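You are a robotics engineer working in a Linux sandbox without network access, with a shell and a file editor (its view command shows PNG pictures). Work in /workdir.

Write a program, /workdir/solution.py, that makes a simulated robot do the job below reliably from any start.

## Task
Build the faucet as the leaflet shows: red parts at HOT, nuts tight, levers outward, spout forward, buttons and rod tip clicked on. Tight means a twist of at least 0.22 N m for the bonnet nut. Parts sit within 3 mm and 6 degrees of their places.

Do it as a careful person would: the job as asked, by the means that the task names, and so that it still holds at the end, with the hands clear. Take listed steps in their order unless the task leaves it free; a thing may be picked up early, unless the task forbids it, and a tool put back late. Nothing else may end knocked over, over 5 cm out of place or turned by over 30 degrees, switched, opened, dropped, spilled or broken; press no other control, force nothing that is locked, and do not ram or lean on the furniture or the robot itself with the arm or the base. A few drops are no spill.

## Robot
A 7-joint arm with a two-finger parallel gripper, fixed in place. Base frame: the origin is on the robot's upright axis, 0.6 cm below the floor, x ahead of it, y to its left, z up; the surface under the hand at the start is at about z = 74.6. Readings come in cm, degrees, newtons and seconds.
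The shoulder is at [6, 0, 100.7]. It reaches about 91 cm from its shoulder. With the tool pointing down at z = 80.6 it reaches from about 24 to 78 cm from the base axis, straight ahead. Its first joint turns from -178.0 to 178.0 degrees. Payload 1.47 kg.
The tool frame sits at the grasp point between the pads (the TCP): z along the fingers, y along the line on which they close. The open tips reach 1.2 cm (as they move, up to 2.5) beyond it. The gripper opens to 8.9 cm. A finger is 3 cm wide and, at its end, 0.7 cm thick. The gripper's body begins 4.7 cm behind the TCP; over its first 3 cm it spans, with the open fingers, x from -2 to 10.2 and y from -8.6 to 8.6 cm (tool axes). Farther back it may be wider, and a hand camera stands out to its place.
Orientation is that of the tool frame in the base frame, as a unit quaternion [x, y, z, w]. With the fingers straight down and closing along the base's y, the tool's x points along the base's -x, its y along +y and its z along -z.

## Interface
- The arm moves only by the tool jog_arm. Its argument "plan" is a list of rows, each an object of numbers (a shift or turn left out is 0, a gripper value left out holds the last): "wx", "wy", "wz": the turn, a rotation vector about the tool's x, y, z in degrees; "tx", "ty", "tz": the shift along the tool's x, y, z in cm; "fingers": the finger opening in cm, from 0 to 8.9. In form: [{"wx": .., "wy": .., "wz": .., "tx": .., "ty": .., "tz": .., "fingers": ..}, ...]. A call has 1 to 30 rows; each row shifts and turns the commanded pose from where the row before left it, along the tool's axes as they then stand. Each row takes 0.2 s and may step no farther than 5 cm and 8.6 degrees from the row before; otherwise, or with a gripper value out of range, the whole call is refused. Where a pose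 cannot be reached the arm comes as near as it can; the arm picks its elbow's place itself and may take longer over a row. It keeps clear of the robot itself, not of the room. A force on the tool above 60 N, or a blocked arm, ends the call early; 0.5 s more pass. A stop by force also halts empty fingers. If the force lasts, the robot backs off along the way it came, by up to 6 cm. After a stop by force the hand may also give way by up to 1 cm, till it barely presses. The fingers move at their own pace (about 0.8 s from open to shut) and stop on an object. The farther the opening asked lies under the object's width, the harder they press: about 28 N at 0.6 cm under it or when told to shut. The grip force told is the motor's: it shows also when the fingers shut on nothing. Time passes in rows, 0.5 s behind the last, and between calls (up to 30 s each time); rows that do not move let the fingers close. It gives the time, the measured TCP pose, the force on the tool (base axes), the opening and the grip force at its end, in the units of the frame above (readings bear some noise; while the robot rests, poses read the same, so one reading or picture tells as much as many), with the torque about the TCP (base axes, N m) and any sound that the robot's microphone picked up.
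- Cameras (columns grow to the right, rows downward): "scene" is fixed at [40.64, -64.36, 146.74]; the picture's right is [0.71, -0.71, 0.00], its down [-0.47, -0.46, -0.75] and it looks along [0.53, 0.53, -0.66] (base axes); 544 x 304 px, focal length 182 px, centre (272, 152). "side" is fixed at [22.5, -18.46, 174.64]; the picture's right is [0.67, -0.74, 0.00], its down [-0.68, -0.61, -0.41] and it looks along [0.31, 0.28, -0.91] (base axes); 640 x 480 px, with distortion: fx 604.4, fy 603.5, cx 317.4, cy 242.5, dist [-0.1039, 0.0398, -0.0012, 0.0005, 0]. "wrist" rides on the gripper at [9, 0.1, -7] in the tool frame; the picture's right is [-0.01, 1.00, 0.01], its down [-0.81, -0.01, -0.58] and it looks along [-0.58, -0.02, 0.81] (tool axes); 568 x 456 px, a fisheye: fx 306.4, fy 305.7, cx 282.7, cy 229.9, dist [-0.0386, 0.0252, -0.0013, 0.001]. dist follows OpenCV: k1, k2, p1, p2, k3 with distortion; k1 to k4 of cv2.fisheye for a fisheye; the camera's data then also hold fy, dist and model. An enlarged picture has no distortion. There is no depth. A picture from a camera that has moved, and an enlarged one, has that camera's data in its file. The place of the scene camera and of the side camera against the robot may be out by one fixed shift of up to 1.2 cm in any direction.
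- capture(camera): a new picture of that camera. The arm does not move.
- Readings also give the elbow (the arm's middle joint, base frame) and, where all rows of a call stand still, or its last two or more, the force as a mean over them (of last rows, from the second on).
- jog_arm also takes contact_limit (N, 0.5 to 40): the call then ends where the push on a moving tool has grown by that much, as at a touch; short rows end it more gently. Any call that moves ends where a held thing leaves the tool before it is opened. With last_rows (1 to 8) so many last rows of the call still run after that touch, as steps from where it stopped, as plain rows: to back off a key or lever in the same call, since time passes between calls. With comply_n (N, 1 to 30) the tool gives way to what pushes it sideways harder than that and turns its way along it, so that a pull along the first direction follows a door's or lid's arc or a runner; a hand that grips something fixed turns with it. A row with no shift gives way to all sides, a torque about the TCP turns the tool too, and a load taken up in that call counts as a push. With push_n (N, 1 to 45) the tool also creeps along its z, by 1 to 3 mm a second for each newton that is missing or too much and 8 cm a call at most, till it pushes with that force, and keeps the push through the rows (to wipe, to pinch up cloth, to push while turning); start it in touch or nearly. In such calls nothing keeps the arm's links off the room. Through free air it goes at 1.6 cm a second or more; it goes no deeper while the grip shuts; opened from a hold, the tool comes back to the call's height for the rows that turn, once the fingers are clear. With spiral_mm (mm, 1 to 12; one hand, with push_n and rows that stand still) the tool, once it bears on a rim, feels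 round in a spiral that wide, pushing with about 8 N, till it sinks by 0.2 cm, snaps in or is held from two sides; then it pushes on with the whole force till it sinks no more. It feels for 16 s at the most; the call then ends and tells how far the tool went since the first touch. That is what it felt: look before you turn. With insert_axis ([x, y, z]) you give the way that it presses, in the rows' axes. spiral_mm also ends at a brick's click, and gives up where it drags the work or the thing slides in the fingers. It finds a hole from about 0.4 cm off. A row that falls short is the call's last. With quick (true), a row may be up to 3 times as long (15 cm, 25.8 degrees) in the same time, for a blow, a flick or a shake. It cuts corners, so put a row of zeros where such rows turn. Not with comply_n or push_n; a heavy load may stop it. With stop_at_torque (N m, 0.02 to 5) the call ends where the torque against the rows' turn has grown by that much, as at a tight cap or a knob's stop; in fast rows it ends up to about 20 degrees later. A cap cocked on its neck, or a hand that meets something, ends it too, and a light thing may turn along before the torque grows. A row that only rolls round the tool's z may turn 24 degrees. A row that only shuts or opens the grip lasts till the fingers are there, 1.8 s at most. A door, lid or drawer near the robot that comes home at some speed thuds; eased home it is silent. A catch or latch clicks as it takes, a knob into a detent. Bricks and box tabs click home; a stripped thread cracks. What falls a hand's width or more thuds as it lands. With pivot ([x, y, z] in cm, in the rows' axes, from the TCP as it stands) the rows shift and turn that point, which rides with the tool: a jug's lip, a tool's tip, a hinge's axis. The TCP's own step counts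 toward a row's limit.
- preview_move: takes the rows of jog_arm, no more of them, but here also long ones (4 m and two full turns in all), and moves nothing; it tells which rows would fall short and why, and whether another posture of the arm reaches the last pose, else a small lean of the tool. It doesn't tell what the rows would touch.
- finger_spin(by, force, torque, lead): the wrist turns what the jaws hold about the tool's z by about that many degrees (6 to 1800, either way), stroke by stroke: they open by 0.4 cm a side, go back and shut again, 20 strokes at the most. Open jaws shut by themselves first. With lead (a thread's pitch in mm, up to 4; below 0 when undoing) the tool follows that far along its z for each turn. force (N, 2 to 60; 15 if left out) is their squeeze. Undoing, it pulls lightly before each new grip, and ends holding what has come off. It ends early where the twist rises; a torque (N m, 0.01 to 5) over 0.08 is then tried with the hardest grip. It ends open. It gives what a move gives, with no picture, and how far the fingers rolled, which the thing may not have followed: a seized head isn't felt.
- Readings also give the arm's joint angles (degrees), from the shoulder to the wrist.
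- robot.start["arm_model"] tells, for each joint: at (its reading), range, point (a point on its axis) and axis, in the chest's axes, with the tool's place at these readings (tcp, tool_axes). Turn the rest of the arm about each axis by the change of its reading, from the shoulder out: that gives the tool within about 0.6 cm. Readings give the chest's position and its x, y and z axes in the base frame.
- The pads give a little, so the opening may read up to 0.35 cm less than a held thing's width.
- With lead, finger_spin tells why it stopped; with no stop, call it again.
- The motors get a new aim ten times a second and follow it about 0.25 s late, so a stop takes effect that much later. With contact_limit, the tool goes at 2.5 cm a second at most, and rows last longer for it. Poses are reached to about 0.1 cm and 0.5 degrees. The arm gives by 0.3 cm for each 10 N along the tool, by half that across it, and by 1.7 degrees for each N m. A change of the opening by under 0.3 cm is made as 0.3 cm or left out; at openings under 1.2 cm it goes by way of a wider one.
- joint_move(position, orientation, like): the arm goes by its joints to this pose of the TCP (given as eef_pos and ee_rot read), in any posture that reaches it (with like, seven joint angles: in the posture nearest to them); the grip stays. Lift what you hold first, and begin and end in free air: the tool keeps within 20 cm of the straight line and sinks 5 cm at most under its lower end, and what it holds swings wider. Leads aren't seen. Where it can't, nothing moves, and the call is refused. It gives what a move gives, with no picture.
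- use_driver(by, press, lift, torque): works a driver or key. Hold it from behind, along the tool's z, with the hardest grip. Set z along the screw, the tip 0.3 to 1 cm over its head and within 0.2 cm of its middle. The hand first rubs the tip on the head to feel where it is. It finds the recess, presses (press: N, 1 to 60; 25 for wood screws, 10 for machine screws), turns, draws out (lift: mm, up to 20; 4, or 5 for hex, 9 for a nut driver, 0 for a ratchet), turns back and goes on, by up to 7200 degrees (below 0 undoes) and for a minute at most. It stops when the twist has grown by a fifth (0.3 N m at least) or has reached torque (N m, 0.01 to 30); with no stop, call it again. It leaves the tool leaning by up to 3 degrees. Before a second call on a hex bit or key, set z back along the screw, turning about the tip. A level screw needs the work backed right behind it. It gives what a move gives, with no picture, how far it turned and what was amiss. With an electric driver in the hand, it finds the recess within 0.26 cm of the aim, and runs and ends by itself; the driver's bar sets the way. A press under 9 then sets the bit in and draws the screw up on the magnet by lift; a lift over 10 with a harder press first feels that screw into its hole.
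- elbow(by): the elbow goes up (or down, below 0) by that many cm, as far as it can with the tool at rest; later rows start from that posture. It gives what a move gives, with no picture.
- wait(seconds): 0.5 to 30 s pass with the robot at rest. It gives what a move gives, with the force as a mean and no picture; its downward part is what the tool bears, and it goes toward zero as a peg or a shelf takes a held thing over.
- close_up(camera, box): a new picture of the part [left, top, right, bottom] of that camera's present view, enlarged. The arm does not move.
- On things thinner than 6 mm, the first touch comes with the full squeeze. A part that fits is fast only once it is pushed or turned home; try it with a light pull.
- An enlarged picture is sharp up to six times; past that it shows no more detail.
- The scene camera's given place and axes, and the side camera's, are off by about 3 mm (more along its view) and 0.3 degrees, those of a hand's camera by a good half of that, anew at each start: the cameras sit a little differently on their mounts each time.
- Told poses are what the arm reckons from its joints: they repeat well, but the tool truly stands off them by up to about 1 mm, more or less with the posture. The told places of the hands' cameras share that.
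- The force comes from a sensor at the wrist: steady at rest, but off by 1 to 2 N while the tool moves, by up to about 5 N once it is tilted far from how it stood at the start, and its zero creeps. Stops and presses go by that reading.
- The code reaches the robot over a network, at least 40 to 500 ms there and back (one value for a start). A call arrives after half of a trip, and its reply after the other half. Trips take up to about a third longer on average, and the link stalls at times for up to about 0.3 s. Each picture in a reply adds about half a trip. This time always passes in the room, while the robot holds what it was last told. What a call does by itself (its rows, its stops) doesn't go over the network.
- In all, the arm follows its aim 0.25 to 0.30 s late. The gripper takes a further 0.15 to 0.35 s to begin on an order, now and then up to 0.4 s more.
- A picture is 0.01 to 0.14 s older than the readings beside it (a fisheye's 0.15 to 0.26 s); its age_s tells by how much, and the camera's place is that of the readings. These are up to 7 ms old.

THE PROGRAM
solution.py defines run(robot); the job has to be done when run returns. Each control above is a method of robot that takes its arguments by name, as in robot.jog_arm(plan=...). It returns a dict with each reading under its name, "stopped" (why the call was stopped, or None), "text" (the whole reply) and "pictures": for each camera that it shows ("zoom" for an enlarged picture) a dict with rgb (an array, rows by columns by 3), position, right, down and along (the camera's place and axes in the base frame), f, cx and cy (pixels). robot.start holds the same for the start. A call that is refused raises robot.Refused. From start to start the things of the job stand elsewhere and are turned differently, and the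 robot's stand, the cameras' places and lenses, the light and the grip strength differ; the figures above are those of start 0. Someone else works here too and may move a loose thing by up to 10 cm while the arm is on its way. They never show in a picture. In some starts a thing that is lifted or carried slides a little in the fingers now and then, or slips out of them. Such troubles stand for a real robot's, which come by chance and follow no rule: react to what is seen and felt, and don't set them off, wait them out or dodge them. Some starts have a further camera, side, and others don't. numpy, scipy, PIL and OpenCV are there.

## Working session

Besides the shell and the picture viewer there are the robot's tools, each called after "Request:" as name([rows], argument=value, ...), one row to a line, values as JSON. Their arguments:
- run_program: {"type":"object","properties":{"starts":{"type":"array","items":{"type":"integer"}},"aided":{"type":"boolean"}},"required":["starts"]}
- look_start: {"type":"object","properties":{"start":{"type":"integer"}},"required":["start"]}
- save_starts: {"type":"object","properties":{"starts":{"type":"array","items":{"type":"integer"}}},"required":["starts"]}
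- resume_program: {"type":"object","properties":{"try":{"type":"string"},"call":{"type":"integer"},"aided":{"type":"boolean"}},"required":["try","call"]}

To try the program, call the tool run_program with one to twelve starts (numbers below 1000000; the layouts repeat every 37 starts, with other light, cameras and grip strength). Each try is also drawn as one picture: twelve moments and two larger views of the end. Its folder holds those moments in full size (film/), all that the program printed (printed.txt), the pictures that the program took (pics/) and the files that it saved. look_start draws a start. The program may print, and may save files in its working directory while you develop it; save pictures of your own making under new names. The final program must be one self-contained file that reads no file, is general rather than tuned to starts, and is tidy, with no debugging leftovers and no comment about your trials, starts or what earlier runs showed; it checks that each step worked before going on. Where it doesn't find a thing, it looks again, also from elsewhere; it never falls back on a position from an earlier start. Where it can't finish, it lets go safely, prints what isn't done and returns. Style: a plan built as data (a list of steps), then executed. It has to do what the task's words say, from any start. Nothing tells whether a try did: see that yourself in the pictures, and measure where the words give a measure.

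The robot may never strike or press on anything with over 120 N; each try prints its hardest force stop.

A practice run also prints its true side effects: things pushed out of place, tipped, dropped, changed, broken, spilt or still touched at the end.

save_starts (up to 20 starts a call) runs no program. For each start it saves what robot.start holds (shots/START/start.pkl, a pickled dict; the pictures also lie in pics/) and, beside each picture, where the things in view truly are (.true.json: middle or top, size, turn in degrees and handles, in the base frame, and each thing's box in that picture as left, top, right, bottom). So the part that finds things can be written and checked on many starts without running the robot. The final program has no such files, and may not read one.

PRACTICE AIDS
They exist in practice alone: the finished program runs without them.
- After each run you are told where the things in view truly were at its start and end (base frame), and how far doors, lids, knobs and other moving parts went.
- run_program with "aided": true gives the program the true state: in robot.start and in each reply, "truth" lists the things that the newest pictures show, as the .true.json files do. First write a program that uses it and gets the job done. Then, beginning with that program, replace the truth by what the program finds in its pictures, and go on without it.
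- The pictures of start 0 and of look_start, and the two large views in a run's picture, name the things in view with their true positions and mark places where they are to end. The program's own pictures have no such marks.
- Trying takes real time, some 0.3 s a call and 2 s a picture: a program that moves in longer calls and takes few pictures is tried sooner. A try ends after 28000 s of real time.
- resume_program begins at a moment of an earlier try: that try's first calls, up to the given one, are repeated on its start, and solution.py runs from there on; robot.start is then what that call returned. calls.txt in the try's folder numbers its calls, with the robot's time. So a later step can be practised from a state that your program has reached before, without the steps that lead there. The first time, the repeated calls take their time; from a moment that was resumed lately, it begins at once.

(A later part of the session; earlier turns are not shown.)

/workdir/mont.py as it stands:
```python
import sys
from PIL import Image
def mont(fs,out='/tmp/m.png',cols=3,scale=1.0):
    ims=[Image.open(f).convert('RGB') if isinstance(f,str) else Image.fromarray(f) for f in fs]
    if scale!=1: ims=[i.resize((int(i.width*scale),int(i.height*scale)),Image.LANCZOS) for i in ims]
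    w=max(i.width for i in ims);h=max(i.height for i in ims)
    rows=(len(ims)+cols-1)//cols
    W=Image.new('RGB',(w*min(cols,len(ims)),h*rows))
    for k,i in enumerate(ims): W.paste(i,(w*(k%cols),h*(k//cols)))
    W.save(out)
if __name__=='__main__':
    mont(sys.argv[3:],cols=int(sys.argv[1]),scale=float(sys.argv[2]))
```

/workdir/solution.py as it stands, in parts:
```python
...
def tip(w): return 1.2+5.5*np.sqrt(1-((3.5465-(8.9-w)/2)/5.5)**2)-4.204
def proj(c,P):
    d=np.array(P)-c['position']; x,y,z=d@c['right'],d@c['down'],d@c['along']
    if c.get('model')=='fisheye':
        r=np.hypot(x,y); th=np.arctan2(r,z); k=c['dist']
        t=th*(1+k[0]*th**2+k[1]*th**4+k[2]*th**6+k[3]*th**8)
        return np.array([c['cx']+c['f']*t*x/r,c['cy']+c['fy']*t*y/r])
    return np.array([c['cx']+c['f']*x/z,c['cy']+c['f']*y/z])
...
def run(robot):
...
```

View /tmp/m.png

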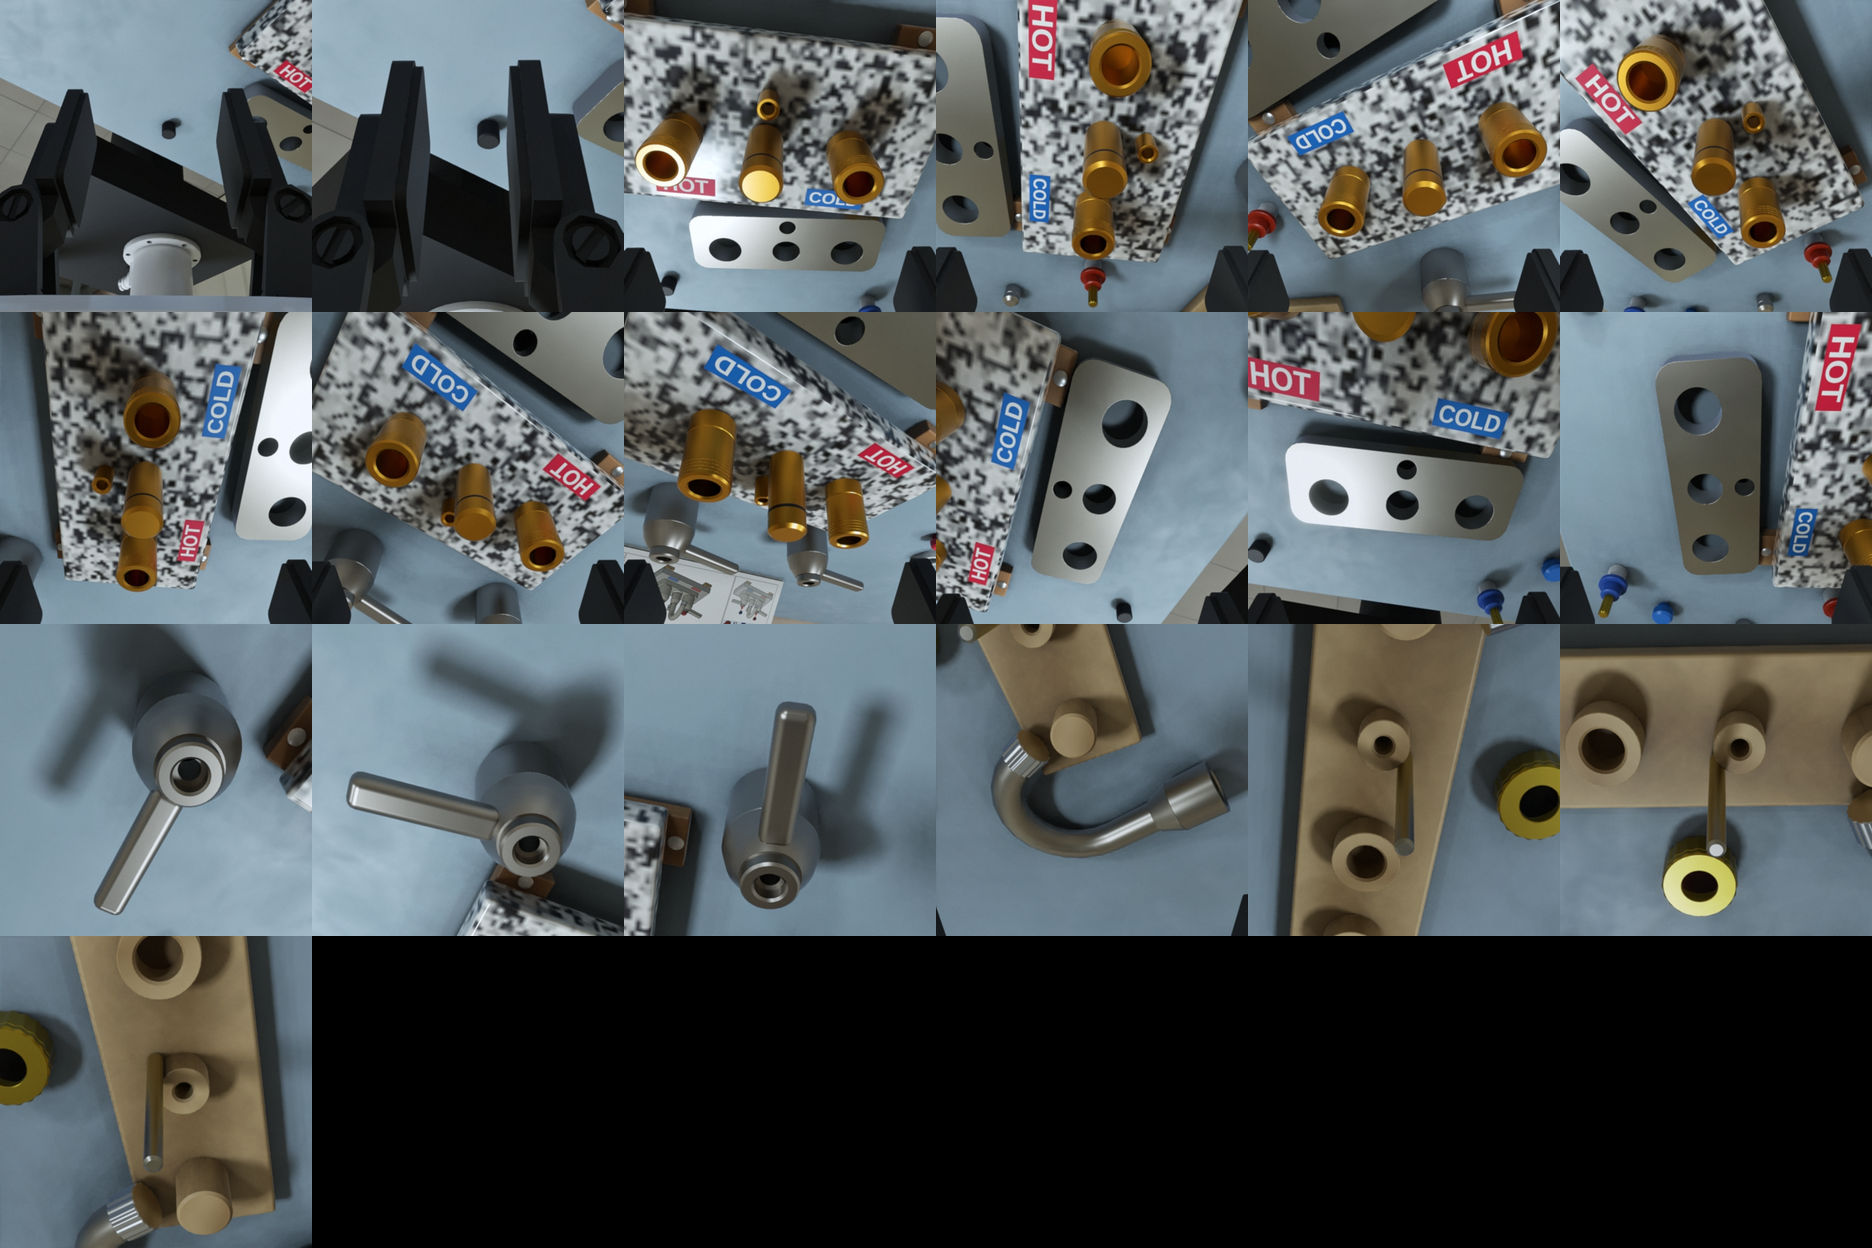

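```bash
cd /workdir
cat > dev/a_geom.py <<'EOF'
"""Builds the basin faucet of the leaflet with the wrist camera and the force sensor.

Lengths are in cm, angles in degrees, forces in N. A pose is a 4 x 4 matrix.
"""
from collections import namedtuple
from functools import cached_property

import cv2
import numpy as np
from scipy.spatial.transform import Rotation

X, Y, Z = np.eye(3)


# ---------------------------------------------------------------- poses

def unit(v):
    v = np.asarray(v, float)
    return v / np.maximum(np.linalg.norm(v, axis=-1, keepdims=True), 1e-12)


def length(v):
    return np.linalg.norm(v, axis=-1)


def pose(axes=np.eye(3), origin=(0, 0, 0)):
    out = np.eye(4)
    out[:3, :3], out[:3, 3] = axes, origin
    return out


def shift(v):
    return pose(origin=v)


def turn(rotation_vector):
    return pose(cv2.Rodrigues(np.radians(np.asarray(rotation_vector, float)))[0])


def turn_of(frame):
    return Rotation.from_matrix(frame[:3, :3]).as_rotvec(degrees=True)


def inverse(frame):
    return pose(frame[:3, :3].T, -frame[:3, :3].T @ frame[:3, 3])


def moved(frame, points):
    return np.asarray(points, float) @ frame[:3, :3].T + frame[:3, 3]


def nudged(frame, change, pivot):
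    """The frame shifted by change[:3] and turned by change[3:] about a point, in base axes."""
    return shift(pivot + change[:3]) @ turn(change[3:]) @ shift(-pivot) @ frame


def heading(v):
    return np.degrees(np.arctan2(v[1], v[0]))


def wrapped(angle):
    return (angle + 180) % 360 - 180


def angle_between(a, b):
    return np.degrees(np.arccos(np.clip(unit(a) @ unit(b), -1, 1)))


def swing(a, b):
    """The shortest turn that takes direction a to direction b."""
    return turn(unit(np.cross(a, b)) * angle_between(a, b))


def circle(count):
    angles = (np.arange(count) + 0.5) * 2 * np.pi / count
    return np.stack([np.cos(angles), np.sin(angles), 0 * angles], 1)


def spaced(a, b, gap):
    """Points about a gap apart on the way from a to b."""
    a, b = np.asarray(a, float), np.asarray(b, float)
    count = max(1, int(round(length(b - a) / gap)))
    return a + (np.arange(count)[:, None] + 0.5) / count * (b - a)


def lattice(*axes):
    return np.stack(np.meshgrid(*axes, indexing="ij"), -1).reshape(-1, len(axes)).astype(float)


# ---------------------------------------------------------------- solids
# Each solid tells which points lie inside it, which edges a picture taken from an eye point
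# may show (as points and tangents), and gives points on its skin.

class Lathe:
    """A solid of revolution about z, given by its closed (radius, z) profile."""

    CELL = 0.01

    def __init__(self, profile, smooth=()):
        self.profile = np.array(profile, float)
        self.rims = [p for i, p in enumerate(self.profile) if p[0] > 0 and i not in smooth]
        self.sides = list(zip(self.profile, np.roll(self.profile, -1, 0)))
        self.bottom = self.profile[:, 1].min() - 4 * self.CELL

    @cached_property
    def section(self):
        cells = np.round((self.profile - [0, self.bottom]) / self.CELL).astype(np.int32)
        mask = np.zeros(cells.max(0)[::-1] + 4, np.uint8)
        return cv2.erode(cv2.fillPoly(mask, [cells], 1), np.ones((5, 5), np.uint8)) > 0

    def contains(self, p):
        rows, columns = self.section.shape
        column = np.minimum(np.hypot(p[..., 0], p[..., 1]) / self.CELL + 0.5, columns - 1)
        row = np.clip((p[..., 2] - self.bottom) / self.CELL + 0.5, 0, rows - 1)
        return self.section[row.astype(int), column.astype(int)]

    def edges(self, eye, gap):
        for radius, z in self.rims:
            ring = circle(max(8, int(2 * np.pi * radius / gap)))
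            yield ring * radius + z * Z, ring[:, [1, 0, 2]] * [-1, 1, 0]
        for (r0, z0), (r1, z1) in self.sides:
            if z1 - z0 < 0.19:
                continue
            cosine = (r0 + (r1 - r0) / (z1 - z0) * (eye[2] - z0)) / max(length(eye[:2]), 1e-9)
            for side in (-1, 1) if abs(cosine) < 1 else ():
                angle = np.arctan2(eye[1], eye[0]) + side * np.arccos(cosine)
                out = np.array([np.cos(angle), np.sin(angle), 0])
                yield straight_edge(out * r0 + z0 * Z, out * r1 + z1 * Z, gap)

    def skin(self, gap):
        stations = [p for a, b in self.sides if a[0] + b[0] > 0 for p in (a, *spaced(a, b, gap))]
        return np.vstack([circle(max(4, int(2 * np.pi * r / gap))) * r + z * Z for r, z in stations])


class Slab:
    """A plate from z = 0 up, with rounded corners and with holes given as (x, y, radius)."""

    def __init__(self, size, corner=0.0, holes=()):
        self.core = np.array(size[:2]) / 2 - corner
        self.height, self.corner, self.holes = size[2], corner, holes

    def contains(self, p, margin=0.02):
        beyond = np.abs(p[..., :2]) - self.core
        outside = length(np.maximum(beyond, 0)) + np.minimum(beyond.max(-1), 0)
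        inside = (outside < self.corner - margin) & (p[..., 2] > margin) & (p[..., 2] < self.height - margin)
        for x, y, radius in self.holes:
            inside &= np.hypot(p[..., 0] - x, p[..., 1] - y) > radius + margin
        return inside

    def edges(self, eye, gap):
        (a, b), r = self.core, self.corner
        for z in (0, self.height):
            for s in (-1, 1):
                yield straight_edge([-a, s * (b + r), z], [a, s * (b + r), z], gap)
                yield straight_edge([s * (a + r), -b, z], [s * (a + r), b, z], gap)
            if r > 0:
                ring = circle(4 * max(1, int(1.6 * r / gap)))
                yield ring * r + np.sign(ring) * [a, b, 0] + z * Z, np.cross(Z, ring)
            for x, y, radius in self.holes:
                ring = circle(max(8, int(8 * radius / gap)))
                yield ring * radius + [x, y, z], np.cross(Z, ring)

    def skin(self, gap):
        a, b = self.core + self.corner
        spans = ((-a, a), (-b, b), (0, self.height))
        points = lattice(*[np.linspace(lo, hi, int((hi - lo) / gap) + 2) for lo, hi in spans])
        return points[self.contains(points, -0.01) & ~self.contains(points, 0.6 * gap)]


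class Tube:
    """A round tube along a centre line."""

    def __init__(self, line, radius):
        self.line, self.radius = np.array(line, float), radius
        self.along = unit(np.gradient(self.line, axis=0))

    def contains(self, p):
        nearest = ((self.line ** 2).sum(1) - 2 * p @ self.line.T).min(-1) + (p ** 2).sum(-1)
        return nearest < (self.radius - 0.03) ** 2

    def edges(self, eye, gap):
        sight = eye - self.line
        sight -= self.along * (sight * self.along).sum(1, keepdims=True)
        cosine = np.minimum(self.radius / length(sight), 1)[:, None]
        for side in (-1, 1):
            out = unit(sight) * cosine + side * np.cross(self.along, unit(sight)) * np.sqrt(1 - cosine ** 2)
            yield self.line + self.radius * out, self.along

    def skin(self, gap):
        across = np.cross(self.along, Y)
        return np.vstack([self.line + self.radius * (c * across + s * Y) for c, s, _ in circle(12)])


def straight_edge(a, b, gap):
    points = spaced(a, b, gap)
    return points, np.tile(unit(np.subtract(b, a)), (len(points), 1))


class Body:
    """A rigid shape made of solids, each alone or as (solid, pose)."""

    STEPS = 0.06 + 0.05 * np.arange(34) + 0.005 * np.arange(34) ** 2

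    def __init__(self, *solids, gap=0.15):
        self.solids = [s if isinstance(s, tuple) else (s, np.eye(4)) for s in solids]
        self.gap = gap

    @cached_property
    def skin(self):
        points = np.vstack([moved(frame, solid.skin(max(0.3, self.gap))) for solid, frame in self.solids])
        return points[np.unique(np.round(points / self.gap), axis=0, return_index=True)[1]]

    @cached_property
    def middle(self):
        return (self.skin.min(0) + self.skin.max(0)) / 2

    @cached_property
    def radius(self):
        return length(self.skin - self.middle).max()

    def hides(self, points, eye):
        """Which of the points the body hides from the eye."""
        probes = points[:, None] + unit(eye - points)[:, None] * self.STEPS[:, None]
        return np.any([solid.contains(moved(inverse(frame), probes)).any(1) for solid, frame in self.solids], 0)

    def all_edges(self, eye, gap):
        pieces = [(moved(frame, p), t @ frame[:3, :3].T) for solid, frame in self.solids
                  for p, t in solid.edges(moved(inverse(frame), eye), gap)]
        return np.vstack([p for p, _ in pieces]), np.vstack([t for _, t in pieces])

    def edges(self, eye, gap):
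        points, tangents = self.all_edges(eye, gap)
        seen = ~self.hides(points, eye)
        return points[seen], tangents[seen]


EOF
cat > dev/c_view.py <<'EOF'
# ---------------------------------------------------------------- pictures

class View:
    """An enlarged picture of the wrist camera, with the hand's pose when it was taken."""

    SECTORS = 12

    def __init__(self, picture, mount_error, tool, opening):
        self.rgb = np.asarray(picture["rgb"], np.float32)
        self.told = camera_pose(picture)
        self.frame = self.told @ mount_error
        self.f, self.centre = picture["f"], np.array([picture["cx"] - 0.5, picture["cy"] - 0.5])
        self.size = np.array(self.rgb.shape[1::-1])
        self.tool, self.opening = tool, opening
        self._responses = {}

    @property
    def eye(self):
        return self.frame[:3, 3]

    def pixels(self, points, to_camera=None):
        p = moved(inverse(self.frame) if to_camera is None else to_camera, points)
        return self.centre + self.f * p[..., :2] / np.maximum(p[..., 2:], 1e-3)

    def on_level(self, pixels, z):
        """Where the rays through these pixels meet a level plane."""
        flat = (np.asarray(pixels, float) - self.centre) / self.f
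        rays = flat @ self.frame[:3, :2].T + self.frame[:3, 2]
        return self.eye + rays * (z - self.eye[2]) / np.minimum(rays[..., 2:], -1e-3)

    def scale(self, point):
        """Pixels to the cm at a point."""
        return self.f / max((point - self.eye) @ self.frame[:3, 2], 1e-3)

    def shows(self, points, border=3):
        """Which points are in the picture and not behind the hand."""
        uv = self.pixels(points)
        to_tool = inverse(self.tool)
        eye = moved(to_tool, self.eye)
        rays = moved(to_tool, points) - eye + 1e-9
        boxes = hand_boxes(self.opening)[:SEEN_BOXES] + [[0.03], [-0.03]]
        crossings = (boxes[None] - eye) / rays[:, None, None]
        enters, leaves = crossings.min(2).max(2), crossings.max(2).min(2)
        hidden = ((enters < np.minimum(leaves, 1)) & (enters > 0)).any(1)
        return (uv > border).all(1) & (uv < self.size - 1 - border).all(1) & ~hidden

    def outline(self, body, frame, screens=(), gap=None):
        """The body's visible edge points (in its own frame), their pixels and their normals."""
        points, tangents = body.edges(moved(inverse(frame), self.eye), gap or body.gap)
        world = moved(frame, points)
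        seen = self.shows(world)
        for other, place in screens:
            back = inverse(place)
            seen &= ~other.hides(moved(back, world), moved(back, self.eye))
        uv = self.pixels(world[seen])
        along = unit(self.pixels(moved(frame, points[seen] + 0.01 * tangents[seen])) - uv)
        return points[seen], uv, along[:, ::-1] * [-1, 1]

    @cached_property
    def smooth(self):
        return cv2.GaussianBlur(self.rgb, (0, 0), 1.1)

    @cached_property
    def gradients(self):
        """Colour gradients along the columns and the rows, in units of a just visible edge."""
        tone = np.sqrt(self.smooth + 12)
        both = np.dstack([cv2.Sobel(tone, cv2.CV_32F, 1, 0), cv2.Sobel(tone, cv2.CV_32F, 0, 1)]) / 8
        return both / (0.035 + 2.6 * min(np.percentile(length(both[::3, ::3]), 25), 0.06))

    @cached_property
    def ridges(self):
        """The strength (0 to 1) of the thinned edges, and the direction across them."""
        gx, gy = self.gradients[..., :3], self.gradients[..., 3:]
        xx, yy, xy = (gx * gx).sum(2), (gy * gy).sum(2), (gx * gy).sum(2)
        angle = 0.5 * np.arctan2(2 * xy, xx - yy)
        size = np.sqrt(np.hypot(xx - yy, 2 * xy))
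        rows, columns = np.indices(size.shape, np.float32)

        def beside(step):
            return cv2.remap(size, columns + step * np.cos(angle), rows + step * np.sin(angle),
                             cv2.INTER_LINEAR, borderMode=cv2.BORDER_REPLICATE)

        crest = (size >= beside(1)) & (size >= beside(-1))
        sharp = size - 0.8 * np.minimum(beside(4), beside(-4))
        return np.clip((sharp - 0.6) / 1.6, 0, 1) * crest, angle

    def responses(self, slack):
        """For each direction, a map of how well an edge point fits, less the chance of clutter."""
        if slack not in self._responses:
            strength, angle = self.ridges
            disc = cv2.getStructuringElement(cv2.MORPH_ELLIPSE, (2 * slack + 1,) * 2)
            maps = []
            for sector in range(self.SECTORS):
                agree = np.clip(4 * np.cos(2 * angle - np.float32(2 * np.pi * sector / self.SECTORS)) - 2.8, 0, 1)
                near = cv2.GaussianBlur(cv2.dilate(strength * agree, disc), (0, 0), 0.5 * slack)
                maps.append(near - 0.7 * cv2.blur(near, (12 * slack + 25,) * 2))
            self._responses[slack] = (np.array(maps) * 120).astype(np.int8)
        return self._responses[slack]

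    def edge_offsets(self, uv, normals, reach):
        """How far along each normal the likeliest edge lies, and how clear it is (0 to 1)."""
        steps = np.arange(-np.ceil(reach) - 4, np.ceil(reach) + 5)
        along = normals[:, ::-1] * [-1, 1]
        across = lengthwise = 0
        for aside in (-2, 0, 2):
            at = ((uv + aside * along)[:, None] + steps[:, None] * normals[:, None]).astype(np.float32)
            g = cv2.remap(self.gradients, at[..., 0], at[..., 1], cv2.INTER_LINEAR).reshape(len(uv), -1, 2, 3)
            across = across + np.einsum("nsdc,nd->nsc", g, normals) / 3
            lengthwise = lengthwise + np.einsum("nsdc,nd->nsc", g, along) / 3
        size = length(across)
        before, here, after = size[:, 3:-5], size[:, 4:-4], size[:, 5:-3]
        sharp = here - 0.8 * np.minimum(size[:, :-8], size[:, 8:]) - 2 * length(lengthwise)[:, 4:-4]
        clear = np.clip((sharp - 0.2) / 1.4, 0, 1) * ((here >= before) & (here > after))
        offsets = steps[4:-4] + np.clip(0.5 * (after - before) / np.maximum(2 * here - before - after, 1e-6), -1, 1)
        best = np.argmax(clear * np.exp(-1.5 * (offsets / reach) ** 2), 1)
        return offsets[np.arange(len(uv)), best], clear[np.arange(len(uv)), best]


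def camera_pose(picture):
    axes = np.column_stack([picture["right"], picture["down"], picture["along"]])
    return pose(Rotation.from_matrix(axes).as_matrix(), picture["position"])


def adjust(sights, spread, reach):
    """Fits parameters so that the edges of bodies fall on those in pictures.

    sights(x) lists (view, body, pose, screens) for the parameters x, and spread tells how far
    each parameter is likely to be from zero. Gives x and the share of the edges that then fit.
    """
    spread = np.asarray(spread, float)
    free = np.flatnonzero(spread)
    x, share = np.zeros(len(spread)), 0.0
    for stage in (1, 1, 0.6, 0.6, 0.35, 0.35, 0.2, 0.1, 0, 0):
        varied = [sights(x + 1e-3 * np.eye(len(x))[i]) for i in free]
        normal, pull = np.diag(spread[free] ** -2.0), -x[free] / spread[free] ** 2
        hits = []
        for k, (view, body, frame, screens) in enumerate(sights(x)):
            points, uv, normals = view.outline(body, frame, screens)
            if len(uv) < 8:
                continue
            scale = view.scale(moved(frame, points.mean(0)))
            finest = max(2.0, 0.04 * scale)
            window = max(finest, stage * reach * scale)
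            offsets, clear = view.edge_offsets(uv, normals, window)
            slopes = np.column_stack([((view.pixels(moved(v[k][2], points)) - uv) * normals).sum(1) / 1e-3
                                      for v in varied])
            weights = clear * np.maximum(1 - (offsets / (1.2 * window)) ** 2, 0) ** 2
            normal += slopes.T * weights @ slopes / window ** 2
            pull += slopes.T @ (weights * offsets) / window ** 2
            hits.append(clear * np.maximum(1 - (offsets / finest) ** 2, 0))
        if not hits:
            return x, 0.0
        x[free] += np.linalg.solve(normal, pull)
        share = float(np.concatenate(hits).mean())
    return x, share


def refine(views, body, frame, spread, reach=0.25, screens=()):
    """The pose near the given one at which the body fits the views best, and how well it fits."""
    pivot = moved(frame, body.middle)
    change, share = adjust(lambda x: [(v, body, nudged(frame, x, pivot), screens) for v in views], spread, reach)
    return nudged(frame, change, pivot), share


def scan(views, body, frame, shifts, slack, screens=()):
    """How well the body's edges fit the views for each of many small shifts of its pose."""
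    middle = moved(frame, body.middle)
    total, count = np.zeros(len(shifts)), 12
    for view in views:
        _, uv, normals = view.outline(body, frame, screens, max(body.gap, 1.5 * slack))
        if len(uv) < 8:
            continue
        wanted = slack * view.scale(middle)
        maps = view.responses(min((1, 2, 3, 5, 8, 12), key=lambda s: abs(np.log(s / wanted))))
        sectors = np.round(np.arctan2(normals[:, 1], normals[:, 0]) / np.pi * view.SECTORS).astype(int) % view.SECTORS
        slides = np.round(view.pixels(middle + shifts) - view.pixels(middle)).astype(np.int32)
        cells = np.round(uv).astype(np.int32)
        columns = np.clip(slides[:, :1] + cells[:, 0], 0, view.size[0] - 1)
        rows = np.clip(slides[:, 1:] + cells[:, 1], 0, view.size[1] - 1)
        total += maps[sectors, rows, columns].sum(1) / 120
        count += len(uv)
    return total / count


def square(half, step):
    ticks = np.arange(-round(half / step), round(half / step) + 1) * step
    return lattice(ticks, ticks, [0])


EOF
cat > dev/b_model.py <<'EOF'
# ---------------------------------------------------------------- the hand

WIDEST = 8.9
SEEN_BOXES = 9


def fingertip(opening):
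    """How far the fingertips reach beyond the TCP; they swing on links 5.5 cm long."""
    return np.sqrt(5.5 ** 2 - (opening / 2 - 0.9) ** 2) - 3.0


def hand_boxes(opening):
    """Boxes (low and high corner, tool frame) that hold the hand; the camera sees the first ones."""
    y, z = opening / 2, fingertip(opening)
    finger = [[[-1.45, y, z - 3.7], [1.45, y + 0.2, z - 0.2]],
              [[-1.5, y + 0.2, z - 3.9], [1.5, y + 0.7, z - 0.1]],
              [[-0.8, y + 0.7, z - 4.2], [0.8, y + 1.35, z - 0.8]],
              [[-1.5, y + 0.1, z - 5.2], [1.5, y + 2.0, z - 3.9]]]
    link = [[-1.5, 0, z - 8.5], [1.5, y + 4.3, z - 5.2]]
    housing = [[-2.3, -5.0, -8.0], [2.3, 5.0, -4.7]]
    rest = [[[-3.9, -5.3, -16.0], [3.9, 5.3, -8.0]],
            [[-6.0, -2.0, -12.5], [-3.5, 2.0, -7.6]],
            [[3.0, -1.8, -13.0], [11.8, 1.8, -6.0]],
            [[-5.5, -5.5, -30.0], [5.5, 5.5, -16.0]]]

    def mirrored(box):
        return np.sort(np.multiply(box, [1, -1, 1]), 0)

    return np.array([*finger, *map(mirrored, finger), housing, link, mirrored(link), *rest])


EOF
cat > dv.py <<'EOF'
import pickle,sys,time
import numpy as np
np.set_printoptions(precision=3,suppress=True,linewidth=170)
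import glob
for _f in sorted(glob.glob('/workdir/dev/[a-h]_*.py')): exec(compile(open(_f).read(),_f,'exec'))
from mont import mont
def oldlog(run,fix=np.eye(4)):
    L=pickle.load(open(f'/workdir/runs/{run}/log.pkl','rb')); out={}
    for tag,pic,p,R,w,tr in L: out.setdefault(tag,[]).append(View(pic,fix,pose(R,p),w))
    return out
def draw(view,items,k=1,gain=1.0):
    im=np.clip(255*(view.rgb/255)**(1/gain),0,255).astype(np.uint8)
    im=cv2.resize(im,None,fx=k,fy=k,interpolation=cv2.INTER_CUBIC)
    for it in items:
        _,uv,n=view.outline(it[0],it[1],it[2] if len(it)>2 else ())
        if not len(uv): continue
        o,c=view.edge_offsets(uv,n,2.5)
        for p,oo,cc in zip(uv,o,c):
            cv2.circle(im,tuple(np.round(((p+.5)*k-.5)*8).astype(int).tolist()),9,(0,255,0) if cc>.3 and abs(oo)<2 else (255,0,255),-1,cv2.LINE_AA,3)
    return im
def fitdims(sights,x0,spread,windows=(12,12,8,8,5,5,3,3,2,2,2),verbose=True):
    """like adjust, but bodies depend on x as well"""
    x0=np.array(x0,float); x=x0.copy(); spread=np.array(spread,float); free=np.flatnonzero(spread)
    for w in windows:
        S=sights(x); V=[sights(x+1e-5*np.eye(len(x))[i]) for i in free]
        N=np.diag(spread[free]**-2.); b=-(x-x0)[free]/spread[free]**2; hits=[];res=[]
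        for k,(view,body,fr,scr) in enumerate(S):
            eye=moved(inverse(fr),view.eye); P,Tn=body.all_edges(eye,body.gap)
            seen=~body.hides(P,eye)&view.shows(moved(fr,P))
            uv=view.pixels(moved(fr,P[seen])); n=unit(view.pixels(moved(fr,P[seen]+.01*Tn[seen]))-uv)[:,::-1]*[-1,1]
            o,c=view.edge_offsets(uv,n,w); J=[]
            for v in V:
                Q=v[k][1].all_edges(eye,body.gap)[0]
                if len(Q)!=len(P): Q=P
                J.append(((view.pixels(moved(v[k][2],Q[seen]))-uv)*n).sum(1)/1e-5)
            J=np.array(J).T; W=c*np.maximum(1-(o/(1.2*w))**2,0)**2
            N+=J.T*W@J/w**2*4; b+=J.T@(W*o)/w**2*4; hits.append(W.mean()); res.append(np.sqrt((W*o*o).sum()/W.sum()))
        x[free]+=np.linalg.solve(N,b)
    if verbose: print('hits',np.round(hits,2),'rms',np.round(res,2))
    return x
def P6(x): return shift(x[:3])@turn(x[3:6])
EOF
cat > /tmp/t.py <<'EOF'
from dv import *
L=oldlog('008_start0')
vs=L['base']
def tri(obs):
    A=np.zeros((3,3));b=np.zeros(3)
    for v,uv in obs:
        d=unit(v.on_level(np.array(uv)/0.55,0)-v.eye); M=np.eye(3)-np.outer(d,d); A+=M;b+=M@v.eye
    return np.linalg.solve(A,b)
print('hot',tri([(vs[0],(660-624,161)),(vs[1],(1121-936,65)),(vs[2],(1520-1248,155)),(vs[4],(136,577-312))]))
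print('mid',tri([(vs[0],(761-624,186)),(vs[1],(1105-936,180)),(vs[2],(1425-1248,199)),(vs[4],(141,521-312))]))
print('cold',tri([(vs[0],(860-624,183)),(vs[1],(1093-936,244)),(vs[2],(1341-1248,217)),(vs[4],(152,420-312))]))
print('guide',tri([(vs[0],(767-624,109)),(vs[1],(1148-936,155)),(vs[4],(101,485-312))]))
print('label',tri([(vs[1],(1054-936,78)),(vs[3],(1618-1560,133))]))
h=L['faucet handle']
print('top',tri([(h[0],(189,777-624)),(h[1],(530-312,851-624)),(h[2],(772-624,886-624))]))
print('end',tri([(h[0],(108,906-624)),(h[1],(351-312,792-624)),(h[2],(795-624,712-624))]))
v=L['spout'][0]
mont([vs[6].rgb.astype('uint8'),v.rgb.astype('uint8'),draw(L['fingers'][1],[],1,2)])
EOF
PYTHONPATH=. python3 /tmp/t.py
```

```text
Traceback (most recent call last):
  File "/tmp/t.py", line 1, in <module>
    from dv import *
  File "/workdir/dv.py", line 5, in <module>
    for _f in sorted(glob.glob('/workdir/dev/[a-h]_*.py')): exec(compile(open(_f).read(),_f,'exec'))
                                                            ~~~~^^^^^^^^^^^^^^^^^^^^^^^^^^^^^^^^^^^^
  File "/workdir/dev/a_geom.py", line 8, in <module>
    import cv2
ModuleNotFoundError: No module named 'cv2'
```

View /tmp/m.png

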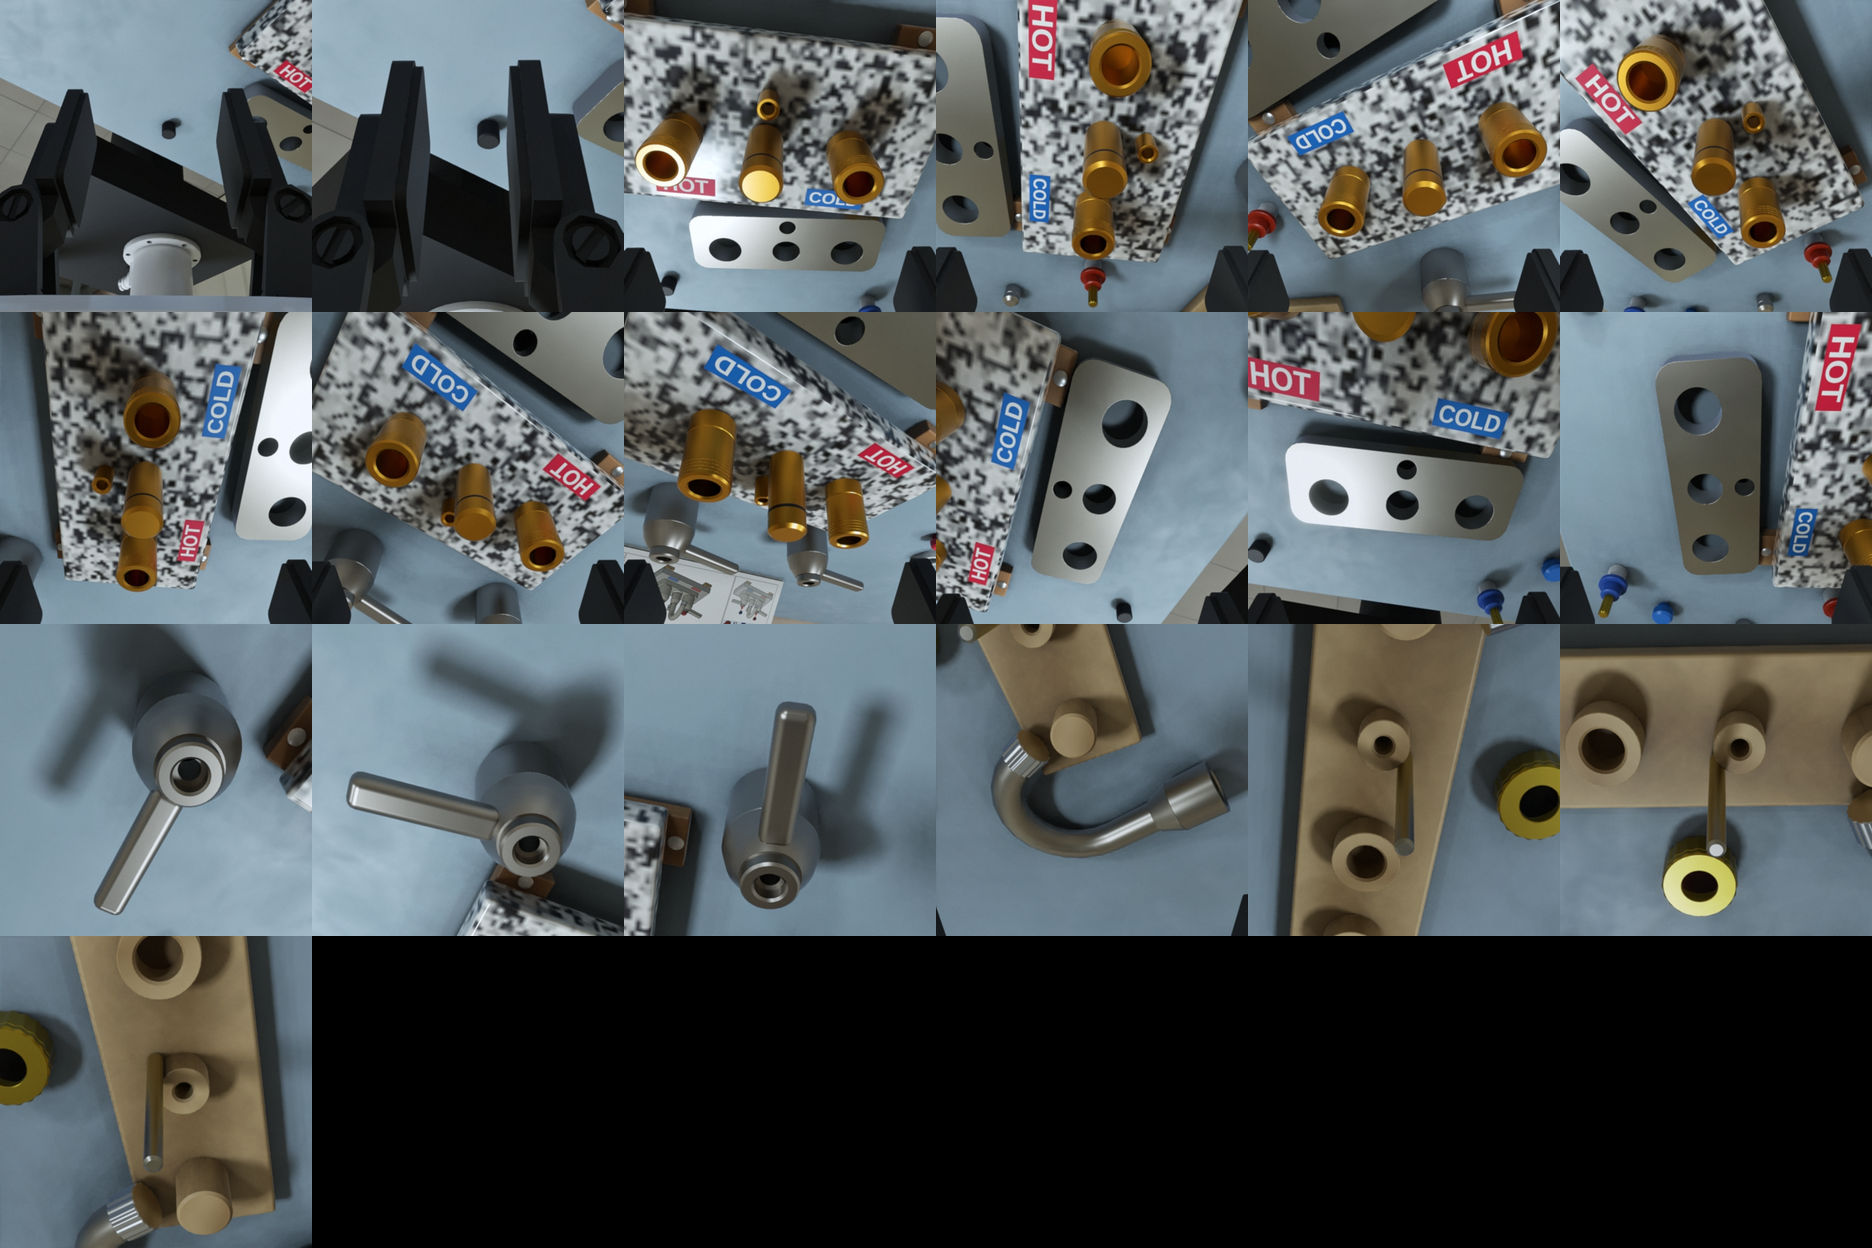

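```bash
cd /workdir; cat > py <<'EOF'
#!/bin/bash
rm -f /tmp/m.png; cd /workdir; PYTHONPATH=$PYTHONPATH:/workdir exec python3 "$@"
EOF
chmod +x py; ./py /tmp/t.py
```

```text
hot [47.289 16.508 81.964]
mid [47.505 11.462 82.952]
cold [47.773  6.437 81.959]
guide [50.052 11.596 79.713]
label [44.534 15.373 81.854]
top [57.66  23.048 81.342]
end [56.636 29.808 80.655]
```

View /tmp/m.png

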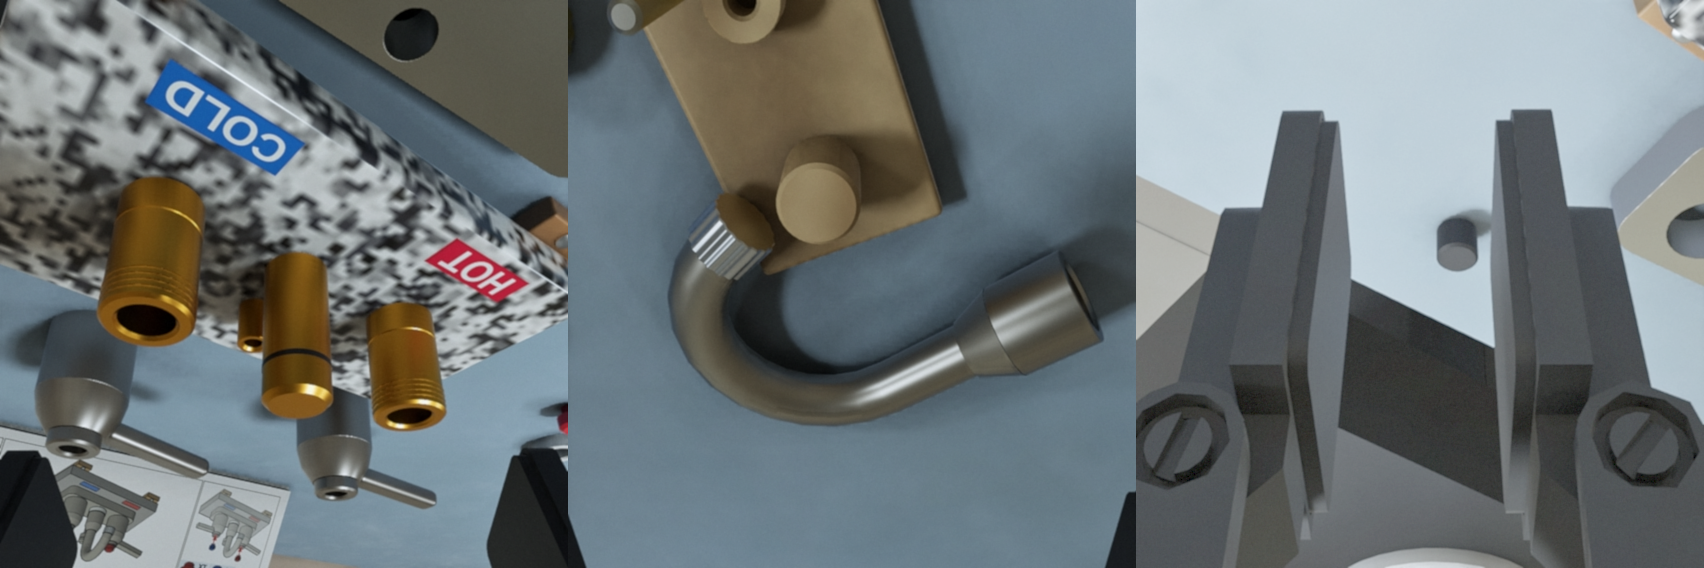

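```bash
cd /workdir; cat > /tmp/t.py <<'EOF'
from dv import *
L=oldlog('008_start0')
vs=L['base']
def base(d):
    sp,h,r,c,rb,cb,H,R,C,gx,gh,gr,gb,oz,gc=d
    post=Lathe([(0,0),(r,0),(r,h-c),(r-c,h),(rb+cb,h),(rb,h-cb),(rb,1),(0,1)])
    mid=Lathe([(0,0),(R,0),(R,oz-.09),(R,oz+.09),(R,H-C),(R-C,H),(0,H)])
    g=Lathe([(0,0),(gr,0),(gr,gh),(gb+gc,gh),(gb,gh-gc),(gb,.1),(0,.1)])
    return Body((post,shift(sp*Y)),(post,shift(-sp*Y)),mid,(g,shift(gx*X)))
d0=[5.08,4.0,1.3,.1,.8,.1,5.0,1.05,.15,2.55,1.7,.55,.33,3.6,.08]
def sights(x):
    b=base(x[12:]); fr=P6(x[:6]); fix=P6(x[6:12])
    return [(v,b,v.frame@inverse(v.told@fix)@fr,()) for v in vs]
x=np.r_[47.52,11.47,77.95,0,0,2.75,np.zeros(6),d0]
x=fitdims(sights,x,np.r_[.3,.3,.3,0,0,1,.2,.2,.2,.2,.2,.2,np.zeros(15)])
x=fitdims(sights,x,np.r_[.3,.3,.3,0,0,1,.2,.2,.2,.2,.2,.2,np.ones(15)*.1],(6,6,4,4,3,3,2,2,2,2))
print(x[:6],x[6:12],x[12:],sep='\n')
S=sights(x)
mont([draw(S[i][0],[S[i][1:]]) for i in (0,1,6)])
np.save('/tmp/fix0.npy',P6(x[6:12]))
EOF
./py /tmp/t.py
```

```text
hits [0.55 0.48 0.58 0.5  0.41 0.48 0.45] rms [0.71 0.73 0.7  0.72 0.75 0.73 0.77]
hits [0.65 0.57 0.65 0.62 0.52 0.58 0.61] rms [0.58 0.61 0.59 0.54 0.55 0.6  0.62]
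[47.515 11.488 77.7    0.     0.     2.954]
[ 0.091 -0.163 -0.181  0.043 -0.322  0.16 ]
[5.138 4.176 1.302 0.099 0.784 0.106 5.177 1.1   0.202 2.604 1.648 0.588 0.321 3.843 0.099]
```

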